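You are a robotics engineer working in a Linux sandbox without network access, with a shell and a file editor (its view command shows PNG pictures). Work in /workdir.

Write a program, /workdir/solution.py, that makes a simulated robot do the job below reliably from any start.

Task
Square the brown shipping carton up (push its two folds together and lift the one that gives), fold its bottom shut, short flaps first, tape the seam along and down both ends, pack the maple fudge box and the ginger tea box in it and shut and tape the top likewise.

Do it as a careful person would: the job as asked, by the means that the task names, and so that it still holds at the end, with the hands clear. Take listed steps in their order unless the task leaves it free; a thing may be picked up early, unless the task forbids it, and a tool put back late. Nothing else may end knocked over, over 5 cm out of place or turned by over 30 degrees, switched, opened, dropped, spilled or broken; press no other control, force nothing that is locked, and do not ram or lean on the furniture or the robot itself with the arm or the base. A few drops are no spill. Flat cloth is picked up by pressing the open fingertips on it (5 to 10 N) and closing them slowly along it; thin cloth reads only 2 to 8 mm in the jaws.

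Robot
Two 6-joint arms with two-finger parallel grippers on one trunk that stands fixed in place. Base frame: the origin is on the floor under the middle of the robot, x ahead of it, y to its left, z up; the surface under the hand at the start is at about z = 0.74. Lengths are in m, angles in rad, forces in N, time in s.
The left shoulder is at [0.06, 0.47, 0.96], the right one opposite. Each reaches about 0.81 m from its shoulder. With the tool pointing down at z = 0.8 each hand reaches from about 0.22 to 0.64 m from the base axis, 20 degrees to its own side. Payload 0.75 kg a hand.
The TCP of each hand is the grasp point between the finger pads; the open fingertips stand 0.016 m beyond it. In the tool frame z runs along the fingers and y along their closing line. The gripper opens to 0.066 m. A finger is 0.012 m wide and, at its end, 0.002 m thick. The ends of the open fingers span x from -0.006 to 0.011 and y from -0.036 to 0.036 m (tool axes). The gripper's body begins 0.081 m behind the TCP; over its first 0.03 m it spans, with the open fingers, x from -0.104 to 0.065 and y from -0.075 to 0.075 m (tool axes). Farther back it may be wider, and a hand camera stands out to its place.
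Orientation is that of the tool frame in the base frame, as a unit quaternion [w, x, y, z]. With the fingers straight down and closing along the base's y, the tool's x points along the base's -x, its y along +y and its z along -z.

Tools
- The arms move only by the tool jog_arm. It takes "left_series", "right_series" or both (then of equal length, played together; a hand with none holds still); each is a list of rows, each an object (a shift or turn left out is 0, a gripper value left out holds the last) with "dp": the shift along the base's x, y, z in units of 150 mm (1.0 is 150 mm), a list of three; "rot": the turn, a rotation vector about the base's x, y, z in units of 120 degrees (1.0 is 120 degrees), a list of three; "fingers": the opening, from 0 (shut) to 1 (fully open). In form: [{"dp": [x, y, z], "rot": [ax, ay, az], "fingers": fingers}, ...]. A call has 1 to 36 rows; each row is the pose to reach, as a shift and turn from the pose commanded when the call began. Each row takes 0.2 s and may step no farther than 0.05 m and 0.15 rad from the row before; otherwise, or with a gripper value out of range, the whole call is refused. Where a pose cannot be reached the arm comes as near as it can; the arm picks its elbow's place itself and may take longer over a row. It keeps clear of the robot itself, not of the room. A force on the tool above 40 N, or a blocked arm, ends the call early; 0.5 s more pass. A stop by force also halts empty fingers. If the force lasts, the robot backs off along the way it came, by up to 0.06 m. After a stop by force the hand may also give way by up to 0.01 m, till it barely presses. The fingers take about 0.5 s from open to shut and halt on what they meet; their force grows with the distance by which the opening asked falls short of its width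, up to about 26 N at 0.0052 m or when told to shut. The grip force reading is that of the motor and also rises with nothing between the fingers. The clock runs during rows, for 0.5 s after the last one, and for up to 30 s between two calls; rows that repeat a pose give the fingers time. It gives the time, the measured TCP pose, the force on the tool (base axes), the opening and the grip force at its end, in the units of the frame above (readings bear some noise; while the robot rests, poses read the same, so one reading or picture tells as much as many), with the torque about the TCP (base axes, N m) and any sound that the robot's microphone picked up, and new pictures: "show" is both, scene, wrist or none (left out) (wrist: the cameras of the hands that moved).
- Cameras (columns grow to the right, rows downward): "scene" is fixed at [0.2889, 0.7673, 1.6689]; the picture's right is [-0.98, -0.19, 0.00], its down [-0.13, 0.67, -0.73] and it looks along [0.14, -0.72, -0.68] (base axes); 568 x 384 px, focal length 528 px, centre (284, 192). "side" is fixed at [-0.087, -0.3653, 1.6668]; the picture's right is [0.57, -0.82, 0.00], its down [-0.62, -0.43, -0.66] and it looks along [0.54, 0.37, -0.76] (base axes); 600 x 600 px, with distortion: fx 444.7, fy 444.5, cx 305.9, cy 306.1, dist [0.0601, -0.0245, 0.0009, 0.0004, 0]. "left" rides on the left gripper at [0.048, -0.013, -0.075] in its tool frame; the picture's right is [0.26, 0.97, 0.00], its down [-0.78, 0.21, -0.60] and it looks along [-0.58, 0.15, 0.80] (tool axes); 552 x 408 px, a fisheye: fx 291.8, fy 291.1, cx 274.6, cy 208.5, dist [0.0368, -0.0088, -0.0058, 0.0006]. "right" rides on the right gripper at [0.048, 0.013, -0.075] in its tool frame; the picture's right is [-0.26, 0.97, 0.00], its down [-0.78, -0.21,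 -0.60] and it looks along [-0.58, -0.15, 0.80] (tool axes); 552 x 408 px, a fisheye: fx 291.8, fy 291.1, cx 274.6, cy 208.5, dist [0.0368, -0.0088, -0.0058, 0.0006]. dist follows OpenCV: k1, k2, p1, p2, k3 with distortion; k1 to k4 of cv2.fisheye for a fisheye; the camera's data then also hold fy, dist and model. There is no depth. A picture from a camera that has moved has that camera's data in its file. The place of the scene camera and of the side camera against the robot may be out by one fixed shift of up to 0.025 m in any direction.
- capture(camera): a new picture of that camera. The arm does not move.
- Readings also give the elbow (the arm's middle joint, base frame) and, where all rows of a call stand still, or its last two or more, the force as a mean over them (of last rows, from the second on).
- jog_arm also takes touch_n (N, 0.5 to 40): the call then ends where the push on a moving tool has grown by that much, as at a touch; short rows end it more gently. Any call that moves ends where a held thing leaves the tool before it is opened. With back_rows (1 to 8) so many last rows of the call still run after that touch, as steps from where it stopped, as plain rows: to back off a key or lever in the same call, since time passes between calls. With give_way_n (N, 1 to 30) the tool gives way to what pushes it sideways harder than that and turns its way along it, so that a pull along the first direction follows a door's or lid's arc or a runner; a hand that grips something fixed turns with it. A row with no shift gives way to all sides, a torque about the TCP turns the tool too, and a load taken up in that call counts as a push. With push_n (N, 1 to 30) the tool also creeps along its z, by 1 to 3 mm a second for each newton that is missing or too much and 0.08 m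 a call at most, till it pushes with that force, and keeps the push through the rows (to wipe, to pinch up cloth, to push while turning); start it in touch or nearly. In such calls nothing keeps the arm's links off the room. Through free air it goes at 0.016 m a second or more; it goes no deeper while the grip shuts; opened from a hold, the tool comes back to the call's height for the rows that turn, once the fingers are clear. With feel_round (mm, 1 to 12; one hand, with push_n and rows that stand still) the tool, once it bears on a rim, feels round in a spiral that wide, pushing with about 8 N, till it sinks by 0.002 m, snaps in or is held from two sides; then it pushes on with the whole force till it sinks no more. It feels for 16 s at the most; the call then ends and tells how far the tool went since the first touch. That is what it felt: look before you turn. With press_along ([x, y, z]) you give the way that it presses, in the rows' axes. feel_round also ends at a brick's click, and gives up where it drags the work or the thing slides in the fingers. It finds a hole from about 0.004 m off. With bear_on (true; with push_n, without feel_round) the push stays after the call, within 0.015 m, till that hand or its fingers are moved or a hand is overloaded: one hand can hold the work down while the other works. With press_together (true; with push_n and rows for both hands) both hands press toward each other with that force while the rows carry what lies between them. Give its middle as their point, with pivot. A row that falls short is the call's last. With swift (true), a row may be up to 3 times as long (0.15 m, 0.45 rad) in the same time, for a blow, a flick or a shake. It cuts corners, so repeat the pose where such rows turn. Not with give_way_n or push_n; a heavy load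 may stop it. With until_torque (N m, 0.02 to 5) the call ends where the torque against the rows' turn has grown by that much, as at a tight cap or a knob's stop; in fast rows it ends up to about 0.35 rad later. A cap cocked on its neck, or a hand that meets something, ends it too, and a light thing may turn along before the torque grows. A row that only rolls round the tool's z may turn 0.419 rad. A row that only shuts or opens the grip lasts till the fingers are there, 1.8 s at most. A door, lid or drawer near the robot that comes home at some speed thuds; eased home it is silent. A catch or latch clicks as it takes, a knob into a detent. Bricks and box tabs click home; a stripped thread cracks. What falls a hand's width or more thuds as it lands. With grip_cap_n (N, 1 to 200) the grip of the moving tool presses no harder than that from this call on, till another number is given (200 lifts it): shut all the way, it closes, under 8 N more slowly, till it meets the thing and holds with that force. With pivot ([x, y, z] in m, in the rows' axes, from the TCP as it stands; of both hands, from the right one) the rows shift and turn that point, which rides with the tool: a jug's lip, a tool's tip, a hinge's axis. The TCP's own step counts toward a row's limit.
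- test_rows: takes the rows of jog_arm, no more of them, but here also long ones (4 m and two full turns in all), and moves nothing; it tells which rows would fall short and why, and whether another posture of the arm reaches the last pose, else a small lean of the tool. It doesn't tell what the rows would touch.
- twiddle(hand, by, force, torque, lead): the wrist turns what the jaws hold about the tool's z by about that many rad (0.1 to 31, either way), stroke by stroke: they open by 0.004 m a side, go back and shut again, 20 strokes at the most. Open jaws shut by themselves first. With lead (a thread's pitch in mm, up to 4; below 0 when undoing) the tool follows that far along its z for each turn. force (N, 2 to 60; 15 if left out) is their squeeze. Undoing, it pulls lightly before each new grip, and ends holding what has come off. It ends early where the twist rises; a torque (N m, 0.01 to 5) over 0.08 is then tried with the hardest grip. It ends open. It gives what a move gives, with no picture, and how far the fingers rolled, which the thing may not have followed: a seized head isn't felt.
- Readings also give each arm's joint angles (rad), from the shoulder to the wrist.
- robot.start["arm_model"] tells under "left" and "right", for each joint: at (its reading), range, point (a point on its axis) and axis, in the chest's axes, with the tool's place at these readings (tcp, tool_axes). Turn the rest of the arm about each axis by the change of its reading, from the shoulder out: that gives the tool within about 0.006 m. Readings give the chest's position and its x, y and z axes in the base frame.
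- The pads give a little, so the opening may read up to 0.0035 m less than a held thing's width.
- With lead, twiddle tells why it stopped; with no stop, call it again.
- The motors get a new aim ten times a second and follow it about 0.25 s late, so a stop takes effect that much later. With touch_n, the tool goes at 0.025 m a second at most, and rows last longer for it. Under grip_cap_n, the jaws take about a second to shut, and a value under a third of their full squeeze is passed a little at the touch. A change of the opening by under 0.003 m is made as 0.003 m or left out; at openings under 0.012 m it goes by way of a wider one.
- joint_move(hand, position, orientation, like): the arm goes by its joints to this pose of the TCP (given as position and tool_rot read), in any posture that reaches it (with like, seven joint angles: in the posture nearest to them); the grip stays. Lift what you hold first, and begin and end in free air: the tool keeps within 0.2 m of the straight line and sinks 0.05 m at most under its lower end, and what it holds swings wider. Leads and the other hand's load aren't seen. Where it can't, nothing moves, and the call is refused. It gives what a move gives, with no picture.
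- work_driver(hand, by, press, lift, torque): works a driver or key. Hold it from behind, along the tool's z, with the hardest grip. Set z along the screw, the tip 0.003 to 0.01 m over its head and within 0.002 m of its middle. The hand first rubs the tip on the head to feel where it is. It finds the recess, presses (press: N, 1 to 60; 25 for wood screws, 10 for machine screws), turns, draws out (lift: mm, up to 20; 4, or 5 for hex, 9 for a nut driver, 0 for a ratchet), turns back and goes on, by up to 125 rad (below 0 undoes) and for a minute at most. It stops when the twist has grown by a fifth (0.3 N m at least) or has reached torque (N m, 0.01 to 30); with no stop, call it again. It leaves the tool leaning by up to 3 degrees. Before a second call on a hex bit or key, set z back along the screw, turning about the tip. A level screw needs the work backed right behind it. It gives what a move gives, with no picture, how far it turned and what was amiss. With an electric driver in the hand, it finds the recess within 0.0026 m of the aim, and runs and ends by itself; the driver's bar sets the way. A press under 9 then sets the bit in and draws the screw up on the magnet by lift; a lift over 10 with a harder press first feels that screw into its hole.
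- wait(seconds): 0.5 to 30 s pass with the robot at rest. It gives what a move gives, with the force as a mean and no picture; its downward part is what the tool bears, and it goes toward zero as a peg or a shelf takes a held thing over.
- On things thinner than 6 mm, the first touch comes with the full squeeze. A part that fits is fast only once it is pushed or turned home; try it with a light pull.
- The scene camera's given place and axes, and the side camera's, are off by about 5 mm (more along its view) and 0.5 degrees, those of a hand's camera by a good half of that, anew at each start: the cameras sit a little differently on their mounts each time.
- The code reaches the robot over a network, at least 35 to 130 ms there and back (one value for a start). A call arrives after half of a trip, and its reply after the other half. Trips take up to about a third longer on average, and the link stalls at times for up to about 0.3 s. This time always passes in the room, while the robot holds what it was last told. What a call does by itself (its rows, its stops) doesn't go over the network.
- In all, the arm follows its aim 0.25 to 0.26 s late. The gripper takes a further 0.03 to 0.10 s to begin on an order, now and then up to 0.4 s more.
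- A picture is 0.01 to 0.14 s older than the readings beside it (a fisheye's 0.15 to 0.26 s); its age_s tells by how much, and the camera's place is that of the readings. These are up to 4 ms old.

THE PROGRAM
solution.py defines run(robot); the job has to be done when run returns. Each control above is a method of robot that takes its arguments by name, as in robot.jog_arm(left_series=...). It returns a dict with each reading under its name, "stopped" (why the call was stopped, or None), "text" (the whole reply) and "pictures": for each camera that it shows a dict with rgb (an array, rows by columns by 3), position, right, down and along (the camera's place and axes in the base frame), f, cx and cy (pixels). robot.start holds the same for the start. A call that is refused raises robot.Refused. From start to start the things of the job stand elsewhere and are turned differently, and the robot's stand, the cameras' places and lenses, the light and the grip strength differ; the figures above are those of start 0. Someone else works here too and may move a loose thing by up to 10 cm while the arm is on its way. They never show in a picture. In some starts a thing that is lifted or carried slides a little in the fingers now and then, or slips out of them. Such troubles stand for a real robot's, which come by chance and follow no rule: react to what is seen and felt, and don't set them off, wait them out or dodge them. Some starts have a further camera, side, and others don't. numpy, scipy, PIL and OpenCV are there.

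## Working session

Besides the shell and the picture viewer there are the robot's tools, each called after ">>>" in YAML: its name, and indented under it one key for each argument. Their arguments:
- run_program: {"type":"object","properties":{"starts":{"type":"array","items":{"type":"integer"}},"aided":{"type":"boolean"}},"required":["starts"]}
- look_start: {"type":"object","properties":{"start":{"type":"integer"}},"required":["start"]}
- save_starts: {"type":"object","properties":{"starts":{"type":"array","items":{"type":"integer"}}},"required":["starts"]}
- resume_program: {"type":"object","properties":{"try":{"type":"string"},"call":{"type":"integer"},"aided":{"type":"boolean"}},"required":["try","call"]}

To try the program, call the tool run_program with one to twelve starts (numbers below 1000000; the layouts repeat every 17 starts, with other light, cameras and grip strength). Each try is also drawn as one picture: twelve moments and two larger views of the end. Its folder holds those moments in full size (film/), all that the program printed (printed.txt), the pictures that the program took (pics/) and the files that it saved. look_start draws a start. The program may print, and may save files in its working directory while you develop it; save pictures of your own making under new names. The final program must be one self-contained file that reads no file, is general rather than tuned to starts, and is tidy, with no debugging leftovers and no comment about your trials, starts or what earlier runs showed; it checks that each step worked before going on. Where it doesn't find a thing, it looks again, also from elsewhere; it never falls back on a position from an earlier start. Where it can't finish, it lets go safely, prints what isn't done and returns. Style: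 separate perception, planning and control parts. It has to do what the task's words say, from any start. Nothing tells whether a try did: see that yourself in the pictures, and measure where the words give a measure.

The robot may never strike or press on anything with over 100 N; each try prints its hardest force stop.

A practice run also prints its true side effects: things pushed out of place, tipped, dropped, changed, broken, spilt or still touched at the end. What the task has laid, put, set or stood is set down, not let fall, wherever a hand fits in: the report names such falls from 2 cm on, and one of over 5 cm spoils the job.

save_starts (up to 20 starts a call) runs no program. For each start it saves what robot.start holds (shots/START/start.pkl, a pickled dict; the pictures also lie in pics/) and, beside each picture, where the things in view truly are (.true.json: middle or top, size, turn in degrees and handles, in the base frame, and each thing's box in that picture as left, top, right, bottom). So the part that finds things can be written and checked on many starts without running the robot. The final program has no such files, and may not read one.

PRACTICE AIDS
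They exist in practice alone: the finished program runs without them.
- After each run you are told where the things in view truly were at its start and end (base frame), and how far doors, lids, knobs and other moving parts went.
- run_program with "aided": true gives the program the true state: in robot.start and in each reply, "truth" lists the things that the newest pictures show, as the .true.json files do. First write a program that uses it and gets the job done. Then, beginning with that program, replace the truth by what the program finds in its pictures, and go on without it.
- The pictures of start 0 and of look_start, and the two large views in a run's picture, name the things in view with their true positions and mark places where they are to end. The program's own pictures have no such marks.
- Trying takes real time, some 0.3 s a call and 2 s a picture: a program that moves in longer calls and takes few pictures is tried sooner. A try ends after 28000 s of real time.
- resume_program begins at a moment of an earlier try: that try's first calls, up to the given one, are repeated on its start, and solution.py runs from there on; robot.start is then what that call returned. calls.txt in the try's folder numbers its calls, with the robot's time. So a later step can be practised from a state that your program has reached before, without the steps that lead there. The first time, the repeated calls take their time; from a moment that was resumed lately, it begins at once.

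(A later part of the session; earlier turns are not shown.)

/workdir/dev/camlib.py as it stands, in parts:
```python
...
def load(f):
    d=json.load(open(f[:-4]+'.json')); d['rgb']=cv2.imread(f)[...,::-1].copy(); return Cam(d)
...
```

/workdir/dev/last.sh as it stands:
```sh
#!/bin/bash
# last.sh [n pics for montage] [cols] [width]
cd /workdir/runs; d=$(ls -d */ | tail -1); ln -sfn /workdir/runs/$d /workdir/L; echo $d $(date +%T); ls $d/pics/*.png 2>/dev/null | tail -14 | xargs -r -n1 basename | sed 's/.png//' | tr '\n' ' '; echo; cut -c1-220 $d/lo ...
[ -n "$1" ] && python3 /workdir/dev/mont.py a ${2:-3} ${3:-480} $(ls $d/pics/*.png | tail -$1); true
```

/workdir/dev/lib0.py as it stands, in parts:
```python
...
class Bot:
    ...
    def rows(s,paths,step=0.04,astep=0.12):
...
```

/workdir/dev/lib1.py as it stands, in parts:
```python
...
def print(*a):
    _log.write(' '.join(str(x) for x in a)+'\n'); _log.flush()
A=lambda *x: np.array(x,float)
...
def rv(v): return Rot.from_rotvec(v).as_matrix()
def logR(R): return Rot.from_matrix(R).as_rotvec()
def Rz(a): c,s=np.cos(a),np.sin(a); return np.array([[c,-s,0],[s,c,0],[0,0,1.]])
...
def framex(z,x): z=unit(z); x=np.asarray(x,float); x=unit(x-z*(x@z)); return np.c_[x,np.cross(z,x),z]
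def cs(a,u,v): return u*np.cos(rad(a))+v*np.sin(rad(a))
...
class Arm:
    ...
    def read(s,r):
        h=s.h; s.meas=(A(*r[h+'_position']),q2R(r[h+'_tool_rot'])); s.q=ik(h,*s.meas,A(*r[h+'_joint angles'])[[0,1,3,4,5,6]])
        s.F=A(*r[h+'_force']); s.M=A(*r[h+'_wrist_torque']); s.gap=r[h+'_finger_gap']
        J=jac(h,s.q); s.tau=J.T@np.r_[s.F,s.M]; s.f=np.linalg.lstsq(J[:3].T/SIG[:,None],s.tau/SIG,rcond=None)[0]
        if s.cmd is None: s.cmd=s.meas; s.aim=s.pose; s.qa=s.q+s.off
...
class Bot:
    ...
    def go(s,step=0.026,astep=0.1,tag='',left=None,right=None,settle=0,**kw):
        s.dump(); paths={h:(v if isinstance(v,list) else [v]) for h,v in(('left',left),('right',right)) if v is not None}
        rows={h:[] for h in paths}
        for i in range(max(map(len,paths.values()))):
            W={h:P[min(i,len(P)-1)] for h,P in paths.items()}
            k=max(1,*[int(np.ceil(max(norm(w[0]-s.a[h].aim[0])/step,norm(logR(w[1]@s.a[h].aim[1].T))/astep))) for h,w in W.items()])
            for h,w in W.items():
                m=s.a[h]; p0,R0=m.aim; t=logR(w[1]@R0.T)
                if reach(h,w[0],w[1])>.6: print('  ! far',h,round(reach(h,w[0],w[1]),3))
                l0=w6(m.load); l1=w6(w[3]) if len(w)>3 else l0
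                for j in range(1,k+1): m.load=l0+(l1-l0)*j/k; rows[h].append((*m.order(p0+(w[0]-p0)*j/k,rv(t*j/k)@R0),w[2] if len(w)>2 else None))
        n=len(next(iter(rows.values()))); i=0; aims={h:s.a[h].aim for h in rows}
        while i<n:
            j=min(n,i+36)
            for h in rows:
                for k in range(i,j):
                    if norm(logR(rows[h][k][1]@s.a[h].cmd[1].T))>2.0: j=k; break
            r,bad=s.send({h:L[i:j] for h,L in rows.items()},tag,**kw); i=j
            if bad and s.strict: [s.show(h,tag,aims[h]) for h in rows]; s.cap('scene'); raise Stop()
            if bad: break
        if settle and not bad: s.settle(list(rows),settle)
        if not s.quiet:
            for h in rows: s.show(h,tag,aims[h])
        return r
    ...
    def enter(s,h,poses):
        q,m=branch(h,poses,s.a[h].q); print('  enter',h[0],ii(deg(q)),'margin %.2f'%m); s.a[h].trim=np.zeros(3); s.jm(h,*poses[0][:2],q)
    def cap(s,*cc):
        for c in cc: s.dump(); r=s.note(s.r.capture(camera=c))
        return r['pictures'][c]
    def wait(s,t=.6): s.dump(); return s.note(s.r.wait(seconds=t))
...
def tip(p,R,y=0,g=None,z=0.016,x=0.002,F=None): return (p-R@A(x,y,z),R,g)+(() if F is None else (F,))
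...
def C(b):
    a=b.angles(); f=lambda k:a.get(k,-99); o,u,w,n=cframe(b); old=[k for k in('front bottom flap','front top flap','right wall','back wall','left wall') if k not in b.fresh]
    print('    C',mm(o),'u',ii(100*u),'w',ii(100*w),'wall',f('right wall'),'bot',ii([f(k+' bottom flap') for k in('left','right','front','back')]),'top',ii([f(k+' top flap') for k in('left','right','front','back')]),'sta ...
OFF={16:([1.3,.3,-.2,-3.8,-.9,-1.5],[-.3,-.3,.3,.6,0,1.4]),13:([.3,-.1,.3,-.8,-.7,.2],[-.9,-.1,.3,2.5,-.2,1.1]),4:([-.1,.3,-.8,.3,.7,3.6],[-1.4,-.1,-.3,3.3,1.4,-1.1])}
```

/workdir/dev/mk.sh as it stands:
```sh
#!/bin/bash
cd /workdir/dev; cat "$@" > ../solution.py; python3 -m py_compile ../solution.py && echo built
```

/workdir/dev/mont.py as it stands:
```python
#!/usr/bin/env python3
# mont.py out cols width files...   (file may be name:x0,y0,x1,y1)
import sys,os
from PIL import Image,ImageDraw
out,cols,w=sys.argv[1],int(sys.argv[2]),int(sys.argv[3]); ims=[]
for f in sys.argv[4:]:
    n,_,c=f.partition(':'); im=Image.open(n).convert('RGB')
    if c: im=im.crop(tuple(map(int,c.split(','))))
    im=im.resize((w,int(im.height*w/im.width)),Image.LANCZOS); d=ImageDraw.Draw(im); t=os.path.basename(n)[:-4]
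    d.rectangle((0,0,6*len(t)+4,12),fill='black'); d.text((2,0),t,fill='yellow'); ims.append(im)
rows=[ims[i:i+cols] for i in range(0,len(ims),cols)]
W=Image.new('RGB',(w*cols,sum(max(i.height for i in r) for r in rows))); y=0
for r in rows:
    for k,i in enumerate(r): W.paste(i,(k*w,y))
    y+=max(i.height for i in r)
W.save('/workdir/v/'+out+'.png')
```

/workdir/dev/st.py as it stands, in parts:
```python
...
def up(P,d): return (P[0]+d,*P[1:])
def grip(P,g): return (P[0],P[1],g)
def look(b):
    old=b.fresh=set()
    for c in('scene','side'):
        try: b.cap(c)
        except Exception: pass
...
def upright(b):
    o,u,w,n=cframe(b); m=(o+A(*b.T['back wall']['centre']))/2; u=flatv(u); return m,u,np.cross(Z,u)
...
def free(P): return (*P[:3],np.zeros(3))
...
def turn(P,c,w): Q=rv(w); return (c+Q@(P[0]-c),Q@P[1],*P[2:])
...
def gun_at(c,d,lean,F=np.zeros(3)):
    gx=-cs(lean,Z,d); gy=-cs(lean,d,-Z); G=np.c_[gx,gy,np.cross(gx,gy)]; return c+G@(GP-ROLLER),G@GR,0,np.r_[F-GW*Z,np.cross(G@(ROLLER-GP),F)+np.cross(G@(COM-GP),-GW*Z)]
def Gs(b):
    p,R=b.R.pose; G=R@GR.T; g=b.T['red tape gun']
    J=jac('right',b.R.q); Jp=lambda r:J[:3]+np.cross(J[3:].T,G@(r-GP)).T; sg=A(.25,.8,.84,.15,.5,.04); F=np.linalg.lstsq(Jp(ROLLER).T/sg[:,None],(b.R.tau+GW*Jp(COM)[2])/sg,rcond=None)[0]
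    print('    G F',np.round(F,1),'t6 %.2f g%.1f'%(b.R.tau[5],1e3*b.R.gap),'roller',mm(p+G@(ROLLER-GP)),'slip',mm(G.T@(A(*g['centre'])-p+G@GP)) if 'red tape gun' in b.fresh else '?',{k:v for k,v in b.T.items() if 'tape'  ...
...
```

>>> resume_program:
  try: "043_start4"
  call: 107
  aided: true

```text
start 4: the program ran to its end; ended at 252 s after 23 calls; force stops 0; side effects: parcel tray was pushed out of place; parcel back bottom is still touched; parcel front bottom is still touched; parcel gun is still touched; picture: runs/045_start4/film.png
truly, at the start (base frame, m): brown shipping carton middle [0.447, -0.125, 0.742], turned -91.0 degrees; maple fudge box middle [0.535, 0.16, 0.78], turned -136.0 degrees; brown shipping carton inside top [0.403, -0.124, 0.818], turned -91.0 degrees; ginger tea box middle [0.454, 0.244, 0.779], turned -136.0 degrees; treat tray middle [0.492, 0.204, 0.745], turned -136.0 degrees; brown shipping carton back bottom flap middle [0.355, -0.273, 0.751], turned to 0.0 degrees (shut 90.0, open 0.0); brown shipping carton front bottom flap middle [0.359, -0.123, 0.742], turned to 0.0 degrees (shut 90.0, open 0.0); brown shipping carton left bottom flap middle [0.363, -0.088, 0.748], turned to 0.0 degrees (shut 90.0, open 0.0); brown shipping carton right bottom flap middle [0.358, -0.308, 0.744], turned to -0.0 degrees (shut 90.0, open 0.0); brown shipping carton back wall middle [0.444, -0.275, 0.751], turned to 178.0 degrees (shut 90.0, open 0.0); brown shipping carton left wall middle [0.448, -0.09, 0.748], turned to 2.0 degrees (shut 90.0, open 0.0); brown shipping carton right wall middle [0.443, -0.311, 0.744], turned to 2.0 degrees (shut 90.0, open 0.0); brown shipping carton left top flap middle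 [0.533, -0.092, 0.748], turned to 0.0 degrees (shut 90.0, open 0.0); brown shipping carton back top flap middle [0.532, -0.277, 0.751], turned to 0.0 degrees (shut 90.0, open 0.0); brown shipping carton front top flap middle [0.536, -0.128, 0.742], turned to 0.0 degrees (shut 90.0, open 0.0); brown shipping carton right top flap middle [0.528, -0.312, 0.744], turned to -0.0 degrees (shut 90.0, open 0.0)
truly, at the end (base frame, m): brown shipping carton middle [0.408, -0.139, 0.866], turned -3.0 degrees; maple fudge box middle [0.527, 0.33, 0.78], turned -140.0 degrees; brown shipping carton inside top [0.411, -0.063, 0.911], turned -3.0 degrees; ginger tea box middle [0.452, 0.419, 0.779], turned -140.0 degrees; brown shipping carton left bottom flap middle [0.339, -0.06, 0.913], turned to 90.0 degrees (shut 90.0, open 0.0); brown shipping carton left wall middle [0.301, -0.057, 0.866], turned to 88.9 degrees (shut 90.0, open 0.0); red tape gun middle [0.508, -0.068, 1.042], turned 178.0 degrees; brown shipping carton front bottom flap middle [0.41, -0.101, 0.917], turned to 90.3 degrees (shut 90.0, open 0.0); brown shipping carton back bottom flap middle [0.416, -0.024, 0.917], turned to 90.3 degrees (shut 90.0, open 0.0); brown shipping carton back wall middle [0.418, 0.014, 0.866], turned to 91.1 degrees (shut 90.0, open 0.0); brown shipping carton left top flap middle [0.301, -0.057, 0.781], turned to -0.0 degrees (shut 90.0, open 0.0); brown shipping carton right bottom flap middle [0.486, -0.065, 0.913], turned to 90.0 degrees (shut 90.0, open 0.0); brown shipping carton front top flap middle [0.408, -0.14, 0.778], turned to -1.5 degrees (shut 90.0, open 0.0); brown shipping carton back top flap middle [0.418, 0.011, 0.778], turned to 4.0 degrees (shut 90.0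, open 0.0); brown shipping carton right wall middle [0.525, -0.068, 0.866], turned to 88.9 degrees (shut 90.0, open 0.0); brown shipping carton right top flap middle [0.525, -0.068, 0.782], turned to 0.0 degrees (shut 90.0, open 0.0)
truly, parts that move: brown shipping carton back bottom flap turns from 90 (shut) to 0 (open) degrees: 0 at the start, 0 to 90.3 on the way, 90.3 at the end; brown shipping carton front bottom flap turns from 90 (shut) to 0 (open) degrees: 0 at the start, 0 to 90.3 on the way, 90.3 at the end; brown shipping carton left bottom flap turns from 90 (shut) to 0 (open) degrees: 0 at the start, 0 to 90 on the way, 90 at the end; brown shipping carton right bottom flap turns from 90 (shut) to 0 (open) degrees: -0 at the start, -0 to 90 on the way, 90 at the end; brown shipping carton back wall turns from 90 (shut) to 0 (open) degrees: 178 at the start, 91 to 178 on the way, 91.1 at the end; brown shipping carton left wall turns from 90 (shut) to 0 (open) degrees: 2 at the start, 2 to 89 on the way, 88.9 at the end; brown shipping carton right wall turns from 90 (shut) to 0 (open) degrees: 2 at the start, 2 to 89 on the way, 88.9 at the end; brown shipping carton left top flap turns from 90 (shut) to 0 (open) degrees: 0 at the start, 0 to 0 on the way, -0 at the end
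```

```bash
cd /workdir && dev/last.sh 8 4 420
```

```text
045_start4/ 15:26:56
144_right 145_side 150_left 152_left 154_left 156_left 158_left 160_left 
4 4 26.7
    G F [ 3.  -1.6 -0.6] t6 -0.60 g22.3 roller (525,-64,870) slip (-3,5,4) 
4.5 8 27.0
    G F [ 3.3 -1.8 -0.2] t6 -0.64 g23.4 roller (512,-64,883) slip (-5,9,4) 
  !  heard: rip
5 12 26.6
    G F [ 3.4  0.3 -1.2] t6 -0.73 g24.5 roller (499,-63,897) slip (-6,13,3) 
5.5 16 27.4
    G F [ 4.2 -2.5 -0.3] t6 -0.83 g25.6 roller (488,-62,911) slip (-7,15,3) 
6 22 27.2
    G F [ 4.3 -0.8 -2. ] t6 -1.01 g27.5 roller (472,-61,929) slip (-8,21,4) 
  !  heard: rip
7 28 27.0
    G F [ 5.8 -1.1 -1.7] t6 -1.25 g29.2 roller (458,-61,949) slip (-10,23,4) 
    C (400,-144,872) u (100,-5,5) w (5,0,-100) wall 88.8 bot (90,90,90,90) top (0,0,2,0) 
  !  heard: rip
    G F [-0.3 -1.6  0.1] t6 0.07 g21.8 roller (522,-57,938) slip (7,3,2) 
  !  heard: rip
    G F [ 1.1 -0.5  9.5] t6 0.06 g21.8 roller (490,-66,937) slip (8,1,2) 
  !  heard: rip
    G F [ 1.2 -2.4  7.7] t6 0.49 g21.8 roller (473,-68,933) slip (7,-1,2) 
    G F [ 1.5 -1.6  6.5] t6 0.34 g21.8 roller (462,-64,933) slip (7,0,2) 
  !  heard: rip
    G F [ 0.9 -1.3  5.4] t6 0.32 g21.8 roller (450,-63,933) slip (6,0,2) 
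    G F [ 1.5 -1.5  5.4] t6 0.21 g21.8 roller (438,-62,934) slip (7,0,2) 
    G F [ 1.6 -2.3  5.2] t6 0.17 g21.8 roller (426,-61,934) slip (7,0,2) 
    G F [ 1.6 -2.   4.2] t6 0.07 g21.8 roller (413,-60,934) slip (6,1,2) 
```

View /workdir/v/a.png

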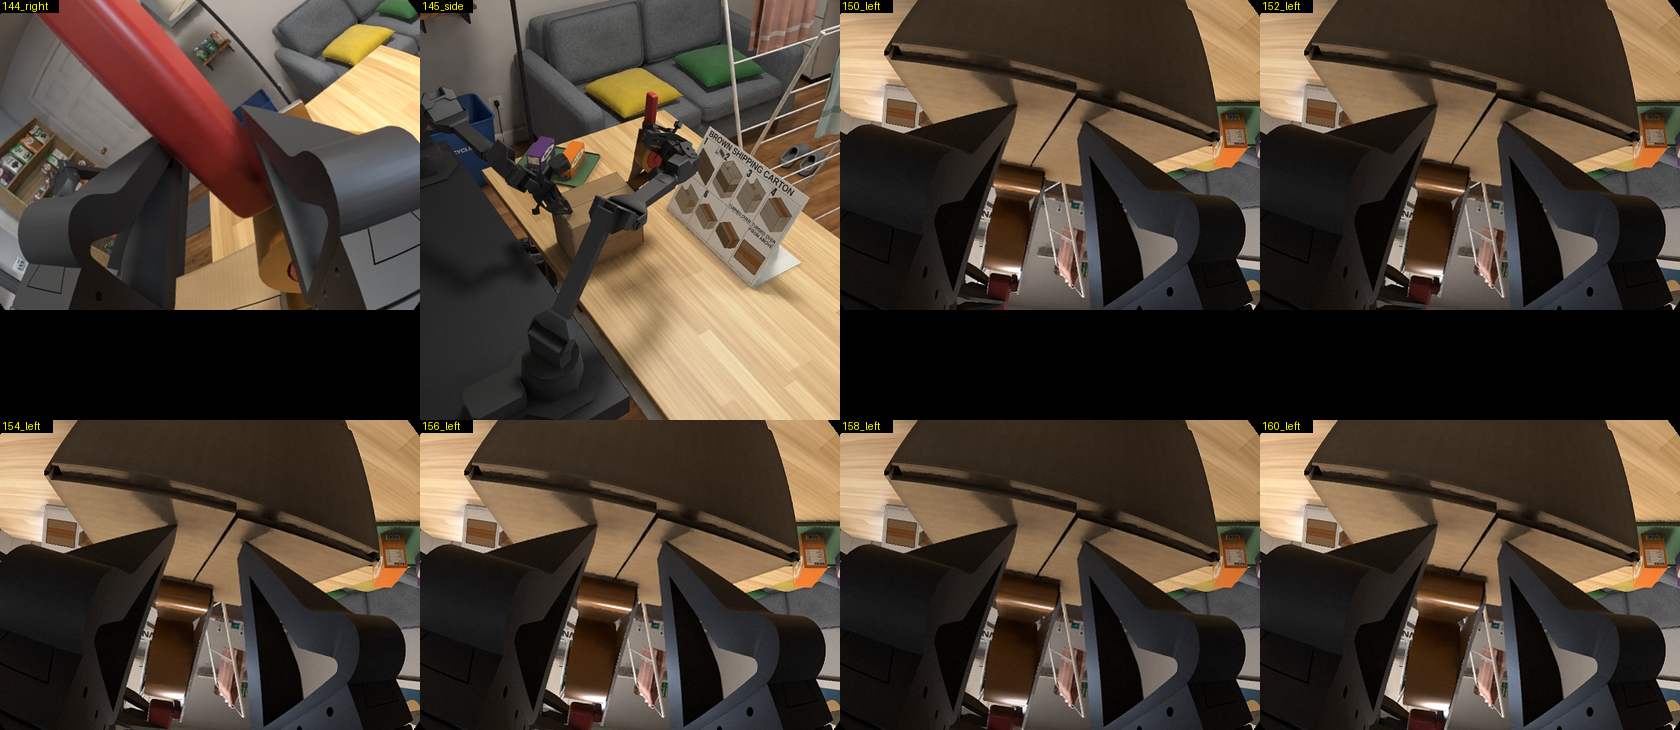

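```bash
cd /workdir
cd dev && cat >> st.py <<'EOF'
def put_gun(b,c,yaw):
    G=Rz(rad(yaw)); P=(c+G@GP,G@GR,0,0*Z); e=c+G@A(0,-.05,-.029)
    path=[up(turn(P,e,G[:,0]*rad(a)),z*Z)[:3]+(-w*Z,) for a,z,w in((0,0,0),(20,0,2),(40,0,2),(62,.003,3),(70,.03,5),(85,.08,5))]+[gun_at(A(c[0]+.03,c[1]+.05,.85),-G[:,0],20)]
    b.go(right=path[:4:-1]); b.go(right=path[4::-1],step=.01,astep=.07); Gs(b)
    b.go(right=[grip(P,.8)]*3+[grip(up(P,.12*Z),.8)],step=.02)
EOF
cat > e21.py <<'EOF'
def main(robot):
    b=Bot(robot,OFF[4],('045_start4',129)); b.quiet=True
    m,u,f=upright(b); d=-u; E=m+.0523*Z-.114*d; GP[0]-=.006
    def W(x,z,lean=0,F=0*Z,ph=0): P=gun_at(E+x*d+z*Z,d,lean,F); return (P[0],P[1]@Rz(rad(ph)),*P[2:])
    P=b.L.aim+(0,); b.go(left=[P+(6*Z,),free(P),up(P,.02*Z),up(P,.04*Z+.2*f)],step=.015)
    x=.112; b.go(right=[W(x,.012,10,6*Z)],step=.01)
    for g in(.02,.035):
        b.go(right=[W(x,.012,10),W(x,.017,10),W(x+g,.017,10),W(x+g,.017,10),W(x+g,.012,10,3*Z),W(x+g,.012,10,6*Z),W(x+g,.012,10,6*Z),W(x+g+.018,.012,10,6*Z)],step=.006); x+=g+.018; Gs(b)
    b.cap('scene','side')
    R=framex(cs(45,cs(20,-f,u),-Z),Z); Lq=lambda z,F,H=0:tip(m+(.0523+z)*Z-.03*d+.04*f,R,g=1,x=-.005,F=F*Z-H*d)
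    b.go(right=W(.21,.012,50,5*Z),step=.01); Gs(b)
    b.enter('left',[up(Lq(.05,0),.12*f),Lq(0,0)]); b.go(left=Lq(.015,0),settle=1); b.go(left=[Lq(0,0),Lq(0,5),Lq(0,10)],step=.004); print('calls',b.n)
    b.go(right=[W(.222,.012,58,5*Z),W(.238,.012,58,5*Z),W(.24,-.008,58,d)],step=.003); Gs(b)
    b.go(right=[W(.24,-.008,58,3*d),W(.24,-.008,58,5.5*d,-22)],left=Lq(0,10,3),astep=.05); Gs(b); b.cap('scene')
    b.go(right=W(.24,-.05,58,5.5*d,-22),step=.004); Gs(b); b.cap('scene'); C(b); print('calls',b.n)
    b.go(right=[W(.24,-.05,58,2*d),W(.243,-.05,58)],left=Lq(0,10),astep=.05)
    for a in(30,20,10,0):
        r=b.go(right=W(.245+(40-a)*4e-4,-.05,a),step=.015); Gs(b)
        if 'snap' in r['text']: break
    b.go(right=[W(.27,-.03,30),W(.27,.05,30),up(W(.1,.05,10),-.3*Y)],step=.015); b.go(left=[Lq(0,5),Lq(0,0),Lq(.05,0),up(Lq(.05,0),.15*f)])
    GP[0]+=.006; t=[t for t in pickle.load(open('/workdir/shots/4/start.pkl','rb')).get('truth',[]) if 'gun' in t['name']]
    put_gun(b,A(.462,-.546,.769),-16); look(b); C(b); print('calls',b.n)
EOF
grep -h -A8 '"red tape gun"' ../shots/4/pics/*right*.true.json | tr -d ' \n' | cut -c1-600; python3 - <<'EOF'
import json,glob
for f in glob.glob('/workdir/shots/4/pics/*.true.json'):
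    j=json.load(open(f)); j=j if isinstance(j,list) else j.get('things',j)
    for t in j:
        if 'gun' in t['name']: print(t)
EOF
```

```text
(no output)
```

```bash
cd /workdir/dev && python3 - <<'EOF'
import pickle,re
f=open('/workdir/runs/043_start4/state.pkl','rb'); n=0
while n<89: n,st,T,V=pickle.load(f)
g=T['red tape gun']; print(g)
s=open('e21.py').read()
s=s.replace("; t=[t for t in pickle.load(open('/workdir/shots/4/start.pkl','rb')).get('truth',[]) if 'gun' in t['name']]","").replace("A(.462,-.546,.769),-16","A(*%s),%s"%(g['centre'],g['yaw']))
open('e21.py','w').write(s)
EOF
./mk.sh lib1.py st.py e21.py
```

```text
{'name': 'red tape gun', 'centre': [0.457, -0.556, 0.769], 'size': [0.307, 0.125, 0.058], 'yaw': -12.0, 'tilt': 0, 'foot_top_z': [0.74, 0.798], 'handles': [[0.362, -0.554, 0.769]]}
built
```

>>> resume_program:
  try: "045_start4"
  call: 129
  aided: true

```text
start 4: the program crashed; ended at 304 s after 23 calls; force stops 0; side effects: parcel tray was pushed out of place; parcel back bottom is still touched; parcel gun is still touched; picture: runs/046_start4/film.png
truly, at the start (base frame, m): brown shipping carton middle [0.447, -0.125, 0.742], turned -91.0 degrees; maple fudge box middle [0.535, 0.16, 0.78], turned -136.0 degrees; brown shipping carton inside top [0.403, -0.124, 0.818], turned -91.0 degrees; ginger tea box middle [0.454, 0.244, 0.779], turned -136.0 degrees; treat tray middle [0.492, 0.204, 0.745], turned -136.0 degrees; brown shipping carton back bottom flap middle [0.355, -0.273, 0.751], turned to 0.0 degrees (shut 90.0, open 0.0); brown shipping carton front bottom flap middle [0.359, -0.123, 0.742], turned to 0.0 degrees (shut 90.0, open 0.0); brown shipping carton left bottom flap middle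 [0.363, -0.088, 0.748], turned to 0.0 degrees (shut 90.0, open 0.0); brown shipping carton right bottom flap middle [0.358, -0.308, 0.744], turned to -0.0 degrees (shut 90.0, open 0.0); brown shipping carton back wall middle [0.444, -0.275, 0.751], turned to 178.0 degrees (shut 90.0, open 0.0); brown shipping carton left wall middle [0.448, -0.09, 0.748], turned to 2.0 degrees (shut 90.0, open 0.0); brown shipping carton right wall middle [0.443, -0.311, 0.744], turned to 2.0 degrees (shut 90.0, open 0.0); brown shipping carton left top flap middle [0.533, -0.092, 0.748], turned to 0.0 degrees (shut 90.0, open 0.0); brown shipping carton back top flap middle [0.532, -0.277, 0.751], turned to 0.0 degrees (shut 90.0, open 0.0); brown shipping carton front top flap middle [0.536, -0.128, 0.742], turned to 0.0 degrees (shut 90.0, open 0.0); brown shipping carton right top flap middle [0.528, -0.312, 0.744], turned to -0.0 degrees (shut 90.0, open 0.0)
truly, at the end (base frame, m): brown shipping carton middle [0.407, -0.131, 0.866], turned -3.0 degrees; maple fudge box middle [0.527, 0.33, 0.78], turned -140.0 degrees; brown shipping carton inside top [0.411, -0.055, 0.911], turned -3.0 degrees; ginger tea box middle [0.452, 0.419, 0.779], turned -140.0 degrees; brown shipping carton back bottom flap middle [0.416, -0.016, 0.917], turned to 90.3 degrees (shut 90.0, open 0.0); brown shipping carton right bottom flap middle [0.486, -0.059, 0.913], turned to 90.0 degrees (shut 90.0, open 0.0); brown shipping carton back wall middle [0.419, 0.022, 0.866], turned to 91.1 degrees (shut 90.0, open 0.0); brown shipping carton front bottom flap middle [0.409, -0.093, 0.917], turned to 90.3 degrees (shut 90.0, open 0.0); red tape gun middle [0.455, -0.365, 1.107], turned -3.0 degrees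; brown shipping carton left bottom flap middle [0.339, -0.051, 0.913], turned to 90.0 degrees (shut 90.0, open 0.0); brown shipping carton right wall middle [0.524, -0.061, 0.866], turned to 88.9 degrees (shut 90.0, open 0.0); brown shipping carton left wall middle [0.301, -0.048, 0.866], turned to 88.9 degrees (shut 90.0, open 0.0); brown shipping carton back top flap middle [0.419, 0.023, 0.778], turned to -1.5 degrees (shut 90.0, open 0.0); brown shipping carton front top flap middle [0.407, -0.131, 0.778], turned to 0.4 degrees (shut 90.0, open 0.0); brown shipping carton left top flap middle [0.301, -0.048, 0.782], turned to -0.0 degrees (shut 90.0, open 0.0); carton leaflet middle [0.777, -0.246, 0.873], turned -91.0 degrees
truly, parts that move: brown shipping carton back bottom flap turns from 90 (shut) to 0 (open) degrees: 0 at the start, 0 to 90.3 on the way, 90.3 at the end; brown shipping carton front bottom flap turns from 90 (shut) to 0 (open) degrees: 0 at the start, 0 to 90.3 on the way, 90.3 at the end; brown shipping carton left bottom flap turns from 90 (shut) to 0 (open) degrees: 0 at the start, 0 to 90 on the way, 90 at the end; brown shipping carton right bottom flap turns from 90 (shut) to 0 (open) degrees: -0 at the start, -0 to 90 on the way, 90 at the end; brown shipping carton back wall turns from 90 (shut) to 0 (open) degrees: 178 at the start, 91 to 178 on the way, 91.1 at the end; brown shipping carton left wall turns from 90 (shut) to 0 (open) degrees: 2 at the start, 2 to 89 on the way, 88.9 at the end; brown shipping carton right wall turns from 90 (shut) to 0 (open) degrees: 2 at the start, 2 to 89 on the way, 88.9 at the end; brown shipping carton left top flap turns from 90 (shut) to 0 (open) degrees: 0 at the start, 0 to 0 on the way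, -0 at the end
Traceback (most recent call last):
  File "solution.py", line 76, in run
    try: main(robot)
         ~~~~^^^^^^^
  File "solution.py", line 360, in main
    b.go(right=[W(.27,-.03,30),W(.27,.05,30),up(W(.1,.05,10),-.3*Y)],step=.015); b.go(left=[Lq(0,5),Lq(0,0),Lq(.05,0),up(Lq(.05,0),.15*f)])
                                                                                 ~~~~^^^^^^^^^^^^^^^^^^^^^^^^^^^^^^^^^^^^^^^^^^^^^^^^^^^^^^
  File "solution.py", line 143, in go
    r,bad=s.send({h:L[i:j] for h,L in rows.items()},tag,**kw); i=j
          ~~~~~~^^^^^^^^^^^^^^^^^^^^^^^^^^^^^^^^^^^^^^^^^^^^^
  File "solution.py", line 113, in send
    r=s.note(s.r.jog_arm(**a,**kw)); s.extra(r,tag); bad=r['stopped'] or 'out of reach' in r['text']
             ~~~~~~~~~~~^^^^^^^^^^
  File "solution.py", line 82, in g
    def g(**kw): r=f(**kw); s.b.n+=1; return r
                   ~^^^^^^
Refused: row 3 steps farther than a row can; nothing moved
```

```bash
cd /workdir && dev/last.sh; python3 dev/mont.py a 4 440 $(for f in $(ls L/pics/*scene.png | tail -4); do echo $f:180,140,400,310; done)
```

```text
046_start4/ 15:31:23
166_scene 167_side 175_scene 177_scene 
  !  heard: rip
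    G F [ 0.4 -1.3  8.3] t6 0.02 g21.8 roller (378,-59,931) slip (1,0,4) 
    G F [ 0.4 -2.1  8.4] t6 0.03 g21.8 roller (325,-57,931) slip (1,0,5) 
    G F [1.8 1.9 2.9] t6 -0.36 g21.8 roller (317,-59,929) slip (0,1,5) 
  enter l (34,15,96,44,40,114) margin 0.47
calls 139
  !  heard: snap
    G F [-1.1 -0.7  0.9] t6 0.35 g21.8 roller (286,-54,914) slip (1,0,6) 
    G F [-5.9 -0.4 -1.9] t6 1.22 g27.5 roller (322,-57,968) slip (7,-23,5) 
    G F [-5.8  0.2 -1.5] t6 1.14 g27.5 roller (322,-56,930) slip (7,-24,5) 
    C (407,-131,866) u (100,-6,0) w (0,0,-100) wall 88.9 bot (90,90,90,90) top (0,0,0,-1) 
calls 144
    G F [ 1.3  1.7 -3.3] t6 0.20 g24.1 roller (277,-55,868) slip (8,-12,5) 
    G F [ 0.1  2.  -1.2] t6 0.18 g23.0 roller (272,-55,872) slip (9,-8,5) 
    G F [-0.8  2.3 -0.4] t6 0.26 g22.9 roller (263,-50,875) slip (8,-7,5) 
    G F [-1.6  3.3  2.4] t6 0.42 g22.9 roller (254,-45,883) slip (8,-7,6) 
```

View /workdir/v/a.png

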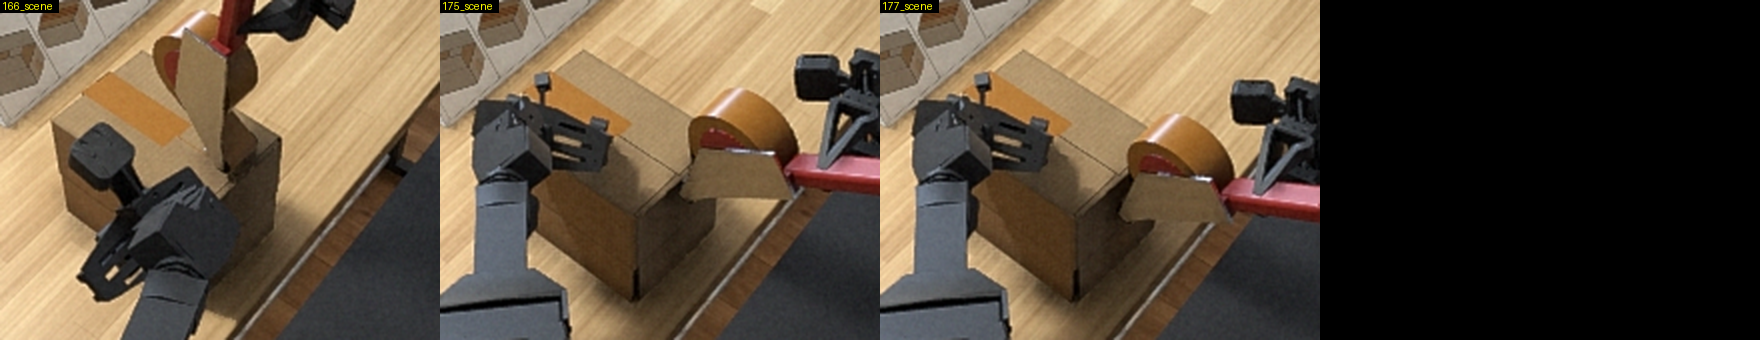

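```bash
cd /workdir/dev && python3 - <<'EOF'
s=open('lib1.py').read()
s=s.replace("norm(logR(w[1]@s.a[h].aim[1].T))/astep)))","norm(logR(w[1]@s.a[h].aim[1].T))/astep,norm(w[3][:3]-s.a[h].load[:3])/2.01 if len(w)>3 else 0)))")
open('lib1.py','w').write(s)
EOF
cat > e21.py <<'EOF'
def main(robot):
    b=Bot(robot,OFF[4],('045_start4',129)); b.quiet=True
    m,u,f=upright(b); d=-u; E=m+.0523*Z-.114*d; GP[0]-=.006
    def W(x,z,lean=0,F=0*Z,ph=0): P=gun_at(E+x*d+z*Z,d,lean,F); return (P[0],P[1]@Rz(rad(ph)),*P[2:])
    P=b.L.aim+(0,); b.go(left=[free(P),up(P,.02*Z),up(P,.04*Z+.2*f)],step=.015); b.cap('scene')
    b.go(right=[W(.112,.012,10,6*Z)],step=.01); Gs(b)
    R=framex(cs(45,cs(20,-f,u),-Z),Z); Lq=lambda z,F,H=0:tip(m+(.0523+z)*Z-.03*d+.04*f,R,g=1,x=-.005,F=F*Z-H*d)
    b.go(right=W(.21,.012,40,6*Z),step=.01); Gs(b); b.cap('scene')
    b.enter('left',[up(Lq(.05,0),.12*f),Lq(0,0)]); b.go(left=Lq(.015,0),settle=1); b.go(left=[Lq(0,0),Lq(0,10)],step=.004); print('calls',b.n)
    b.go(right=[W(.222,.012,45,6*Z),W(.238,.012,45,5*Z),W(.24,-.003,80,d)],step=.004); Gs(b)
    z=-.003
    for a,ph in((80,-3),(70,-10),(62,-18),(55,-22),(50,-24)):
        b.go(right=[W(.24,z,a,2*d),W(.24,z,a,6*d,ph),W(.24,z-.014,a,6*d,ph)],left=Lq(0,10,2),astep=.05,step=.005); Gs(b); b.cap('scene'); z-=.014
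    b.go(right=[W(.243,z,50)],left=Lq(0,10),astep=.05)
    for a in(30,20,10,0):
        r=b.go(right=W(.245+(40-a)*4e-4,z,a),step=.015); Gs(b)
        if 'snap' in r['text']: break
    b.go(right=[W(.27,-.03,30),W(.27,.05,30),up(W(.1,.05,10),-.3*Y)],step=.015); b.go(left=[Lq(0,0),Lq(.05,0),up(Lq(.05,0),.1*f)])
    GP[0]+=.006; put_gun(b,A(.457,-.556,.769),-12); look(b); C(b); print('calls',b.n,b.T['red tape gun'])
    b.go(left=(A(.63,.03,.95),framex(cs(45,cs(-55,X,Y),-Z),Z))); b.wait(); b.cap('left')
EOF
./mk.sh lib1.py st.py e21.py
```

```text
built
```

>>> resume_program:
  try: "045_start4"
  call: 129
  aided: true

```text
start 4: the program crashed; ended at 320 s after 29 calls; force stops 0; side effects: parcel tray was pushed out of place; parcel back bottom is still touched; parcel gun is still touched; picture: runs/047_start4/film.png
truly, at the start (base frame, m): brown shipping carton middle [0.447, -0.125, 0.742], turned -91.0 degrees; maple fudge box middle [0.535, 0.16, 0.78], turned -136.0 degrees; brown shipping carton inside top [0.403, -0.124, 0.818], turned -91.0 degrees; ginger tea box middle [0.454, 0.244, 0.779], turned -136.0 degrees; treat tray middle [0.492, 0.204, 0.745], turned -136.0 degrees; brown shipping carton back bottom flap middle [0.355, -0.273, 0.751], turned to 0.0 degrees (shut 90.0, open 0.0); brown shipping carton front bottom flap middle [0.359, -0.123, 0.742], turned to 0.0 degrees (shut 90.0, open 0.0); brown shipping carton left bottom flap middle [0.363, -0.088, 0.748], turned to 0.0 degrees (shut 90.0, open 0.0); brown shipping carton right bottom flap middle [0.358, -0.308, 0.744], turned to -0.0 degrees (shut 90.0, open 0.0); brown shipping carton back wall middle [0.444, -0.275, 0.751], turned to 178.0 degrees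 (shut 90.0, open 0.0); brown shipping carton left wall middle [0.448, -0.09, 0.748], turned to 2.0 degrees (shut 90.0, open 0.0); brown shipping carton right wall middle [0.443, -0.311, 0.744], turned to 2.0 degrees (shut 90.0, open 0.0); brown shipping carton left top flap middle [0.533, -0.092, 0.748], turned to 0.0 degrees (shut 90.0, open 0.0); brown shipping carton back top flap middle [0.532, -0.277, 0.751], turned to 0.0 degrees (shut 90.0, open 0.0); brown shipping carton front top flap middle [0.536, -0.128, 0.742], turned to 0.0 degrees (shut 90.0, open 0.0); brown shipping carton right top flap middle [0.528, -0.312, 0.744], turned to -0.0 degrees (shut 90.0, open 0.0)
truly, at the end (base frame, m): brown shipping carton middle [0.408, -0.132, 0.866], turned -3.0 degrees; maple fudge box middle [0.527, 0.33, 0.78], turned -140.0 degrees; brown shipping carton inside top [0.412, -0.055, 0.911], turned -3.0 degrees; ginger tea box middle [0.452, 0.419, 0.779], turned -140.0 degrees; brown shipping carton back bottom flap middle [0.416, -0.016, 0.917], turned to 90.3 degrees (shut 90.0, open 0.0); brown shipping carton back wall middle [0.419, 0.022, 0.866], turned to 91.1 degrees (shut 90.0, open 0.0); brown shipping carton front bottom flap middle [0.41, -0.093, 0.917], turned to 90.2 degrees (shut 90.0, open 0.0); red tape gun middle [0.452, -0.368, 1.108], turned -24.0 degrees; brown shipping carton left bottom flap middle [0.339, -0.051, 0.913], turned to 90.0 degrees (shut 90.0, open 0.0); brown shipping carton left wall middle [0.301, -0.049, 0.866], turned to 88.9 degrees (shut 90.0, open 0.0); brown shipping carton back top flap middle [0.419, 0.022, 0.778], turned to -0.9 degrees (shut 90.0, open 0.0); brown shipping carton front top flap middle [0.407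, -0.132, 0.778], turned to -0.1 degrees (shut 90.0, open 0.0); brown shipping carton left top flap middle [0.301, -0.049, 0.782], turned to -0.0 degrees (shut 90.0, open 0.0); carton leaflet middle [0.777, -0.246, 0.873], turned -91.0 degrees; treat tray middle [0.487, 0.377, 0.745], turned -140.0 degrees
truly, parts that move: brown shipping carton back bottom flap turns from 90 (shut) to 0 (open) degrees: 0 at the start, 0 to 90.3 on the way, 90.3 at the end; brown shipping carton front bottom flap turns from 90 (shut) to 0 (open) degrees: 0 at the start, 0 to 90.3 on the way, 90.2 at the end; brown shipping carton left bottom flap turns from 90 (shut) to 0 (open) degrees: 0 at the start, 0 to 90 on the way, 90 at the end; brown shipping carton right bottom flap turns from 90 (shut) to 0 (open) degrees: -0 at the start, -0 to -0 on the way, -0 at the end; brown shipping carton back wall turns from 90 (shut) to 0 (open) degrees: 178 at the start, 91.1 to 178 on the way, 91.1 at the end; brown shipping carton left wall turns from 90 (shut) to 0 (open) degrees: 2 at the start, 2 to 88.9 on the way, 88.9 at the end; brown shipping carton right wall turns from 90 (shut) to 0 (open) degrees: 2 at the start, 2 to 2 on the way, 2 at the end; brown shipping carton left top flap turns from 90 (shut) to 0 (open) degrees: 0 at the start, 0 to 0 on the way, -0 at the end
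Traceback (most recent call last):
  File "solution.py", line 76, in run
    try: main(robot)
         ~~~~^^^^^^^
  File "solution.py", line 358, in main
    b.go(right=[W(.27,-.03,30),W(.27,.05,30),up(W(.1,.05,10),-.3*Y)],step=.015); b.go(left=[Lq(0,0),Lq(.05,0),up(Lq(.05,0),.1*f)])
                                                                                 ~~~~^^^^^^^^^^^^^^^^^^^^^^^^^^^^^^^^^^^^^^^^^^^^^
  File "solution.py", line 143, in go
    r,bad=s.send({h:L[i:j] for h,L in rows.items()},tag,**kw); i=j
          ~~~~~~^^^^^^^^^^^^^^^^^^^^^^^^^^^^^^^^^^^^^^^^^^^^^
  File "solution.py", line 113, in send
    r=s.note(s.r.jog_arm(**a,**kw)); s.extra(r,tag); bad=r['stopped'] or 'out of reach' in r['text']
             ~~~~~~~~~~~^^^^^^^^^^
  File "solution.py", line 82, in g
    def g(**kw): r=f(**kw); s.b.n+=1; return r
                   ~^^^^^^
Refused: row 6 steps farther than a row can; nothing moved
```

```bash
cd /workdir && dev/last.sh; python3 dev/mont.py a 5 340 $(for f in $(ls L/pics/*scene.png | tail -8); do echo $f:180,140,400,310; done) $(ls L/pics/*left.png | tail -1)
```

```text
047_start4/ 15:34:39
163_scene 166_scene 175_scene 177_scene 179_scene 181_scene 183_scene 
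  !  heard: rip
    G F [-0.6 -0.9  7.7] t6 0.27 g21.8 roller (406,-59,931) slip (1,0,3) 
    G F [ 0.9 -0.   4.8] t6 -0.39 g21.8 roller (316,-59,930) slip (1,2,5) 
  enter l (34,15,96,44,40,114) margin 0.47
calls 138
  !  heard: snap
    G F [ 1.3  0.5 -0.6] t6 0.39 g21.8 roller (287,-56,916) slip (1,-1,6) 
    G F [-4.7  0.9  0.1] t6 0.65 g22.5 roller (292,-57,911) slip (2,-4,5) 
    G F [-3.3  1.4 -1.1] t6 0.82 g24.7 roller (306,-58,920) slip (4,-13,6) 
    G F [-5.6  0.6 -1.7] t6 1.14 g26.6 roller (319,-59,926) slip (5,-20,5) 
    G F [-5.9  0.3 -1.8] t6 1.24 g28.3 roller (329,-59,920) slip (6,-25,5) 
    G F [-4.5  0.4 -2.9] t6 1.36 g29.0 roller (336,-59,906) slip (8,-28,5) 
    G F [ 0.4  2.6 -3.7] t6 0.38 g24.8 roller (270,-53,845) slip (11,-16,6) 
    G F [-2.1  5.3 -0.9] t6 0.53 g24.7 roller (257,-48,851) slip (11,-15,7) 
    G F [-3.5  7.5 -0.9] t6 0.67 g24.5 roller (243,-39,859) slip (9,-14,11) 
    G F [-3.3  6.8  5.7] t6 0.81 g24.7 roller (236,-33,872) slip (8,-15,13) ls: cannot access 'L/pics/*left.png': No such file or directory
```

View /workdir/v/a.png

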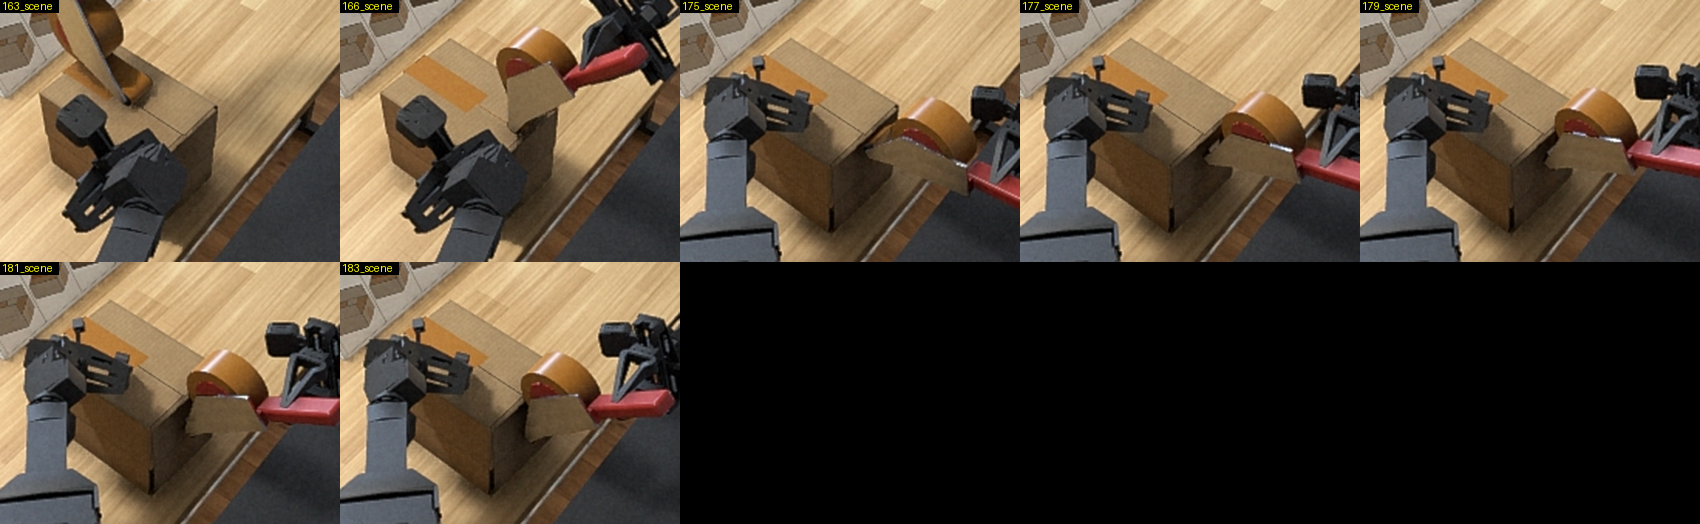

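```bash
cd /workdir/dev && python3 - <<'EOF'
s=open('lib1.py').read()
s=s.replace("""        n=len(next(iter(rows.values()))); i=0;""","""        i=0
        while i<len(next(iter(rows.values()))):
            pr={h:(L[i-1] if i else s.a[h].cmd) for h,L in rows.items()}
            if any(norm(L[i][0]-pr[h][0])>.048 or norm(logR(L[i][1]@pr[h][1].T))>.145 for h,L in rows.items()):
                for h,L in rows.items(): L.insert(i,((L[i][0]+pr[h][0])/2,rv(logR(L[i][1]@pr[h][1].T)/2)@pr[h][1],L[i][2]))
            else: i+=1
        n=len(next(iter(rows.values()))); i=0;""")
open('lib1.py','w').write(s)
EOF
cat > e21.py <<'EOF'
def main(robot):
    b=Bot(robot,OFF[4],('043_start4',107)); b.quiet=True
    m,u,f=upright(b); d=-u; E=m+.0523*Z-.114*d
    def W(x,z,lean=0,F=0*Z,ph=0): P=gun_at(E+x*d+z*Z,d,lean,F); return (P[0],P[1]@Rz(rad(ph)),*P[2:])
    P=b.L.aim+(None,)
    b.go(right=[W(-.025,-.048,-3),W(-.012,-.048,-3,-3*d),W(-.012,-.048,-3,-6*d,22)],left=[P+(13*Z,)]*2+[P+(13*Z+3*d,)],step=.003,astep=.05); Gs(b); C(b)
    b.go(right=W(-.012,-.002,-3,-6*d,22),step=.004); Gs(b); C(b)
    b.go(right=[W(-.012,-.002,-3,-3*d,2),W(-.012,.016,-3,-3*d)],left=P+(13*Z,),step=.003,astep=.05); Gs(b); GP[0]-=.004
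    b.go(right=[W(.006,.012,0,6*Z),W(.1,.012,3,7*Z)],step=.005); Gs(b)
    b.go(left=[free(P),up(P,.04*Z),up(P,.04*Z),up(P,.05*Z+.2*f)],step=.015); b.cap('scene'); C(b); print('calls',b.n)
    R=framex(cs(45,cs(20,-f,u),-Z),Z); Lq=lambda z,F,H=0:tip(m+(.0523+z)*Z-.03*d+.04*f,R,g=1,x=-.005,F=F*Z-H*d)
    b.go(right=W(.21,.012,30,7*Z),step=.008); Gs(b); b.cap('scene')
    b.enter('left',[(A(.63,.06,.97),framex(cs(45,cs(-55,X,Y),-Z),Z)),Lq(0,0)]); b.wait(); b.cap('left'); b.go(left=[Lq(.05,0),Lq(.015,0)],settle=1); b.go(left=[Lq(0,0),Lq(0,10)],step=.004); print('calls',b.n)
    b.go(right=[W(.222,.012,40,7*Z),W(.238,.012,45,6*Z),W(.24,-.004,65,d)],step=.004); Gs(b)
    b.go(right=[W(.24,-.004,65,2*d),W(.24,-.004,65,6*d,-17)],left=Lq(0,10,2),astep=.05); Gs(b)
    b.go(right=W(.24,-.05,65,6*d,-17),step=.004); Gs(b); b.cap('scene'); z=-.05; print('calls',b.n)
    b.go(right=[W(.243,z,60)],left=Lq(0,10),astep=.05)
    for x,z,a in((.25,-.07,45),(.26,-.08,35),(.29,-.08,20),(.3,-.05,0)):
        r=b.go(right=W(x,z,a),step=.015); Gs(b)
        if 'snap' in r['text']: break
    b.go(right=[W(.28,-.03,30),W(.28,.05,30),up(W(.1,.05,10),-.3*Y)],step=.015); b.go(left=[Lq(0,0),Lq(.05,0),up(Lq(.05,0),.1*f)])
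    GP[0]-=.004; put_gun(b,A(.457,-.556,.769),-12); look(b); C(b); print('calls',b.n,b.T['red tape gun'])
EOF
./mk.sh lib1.py st.py e21.py
```

```text
built
```

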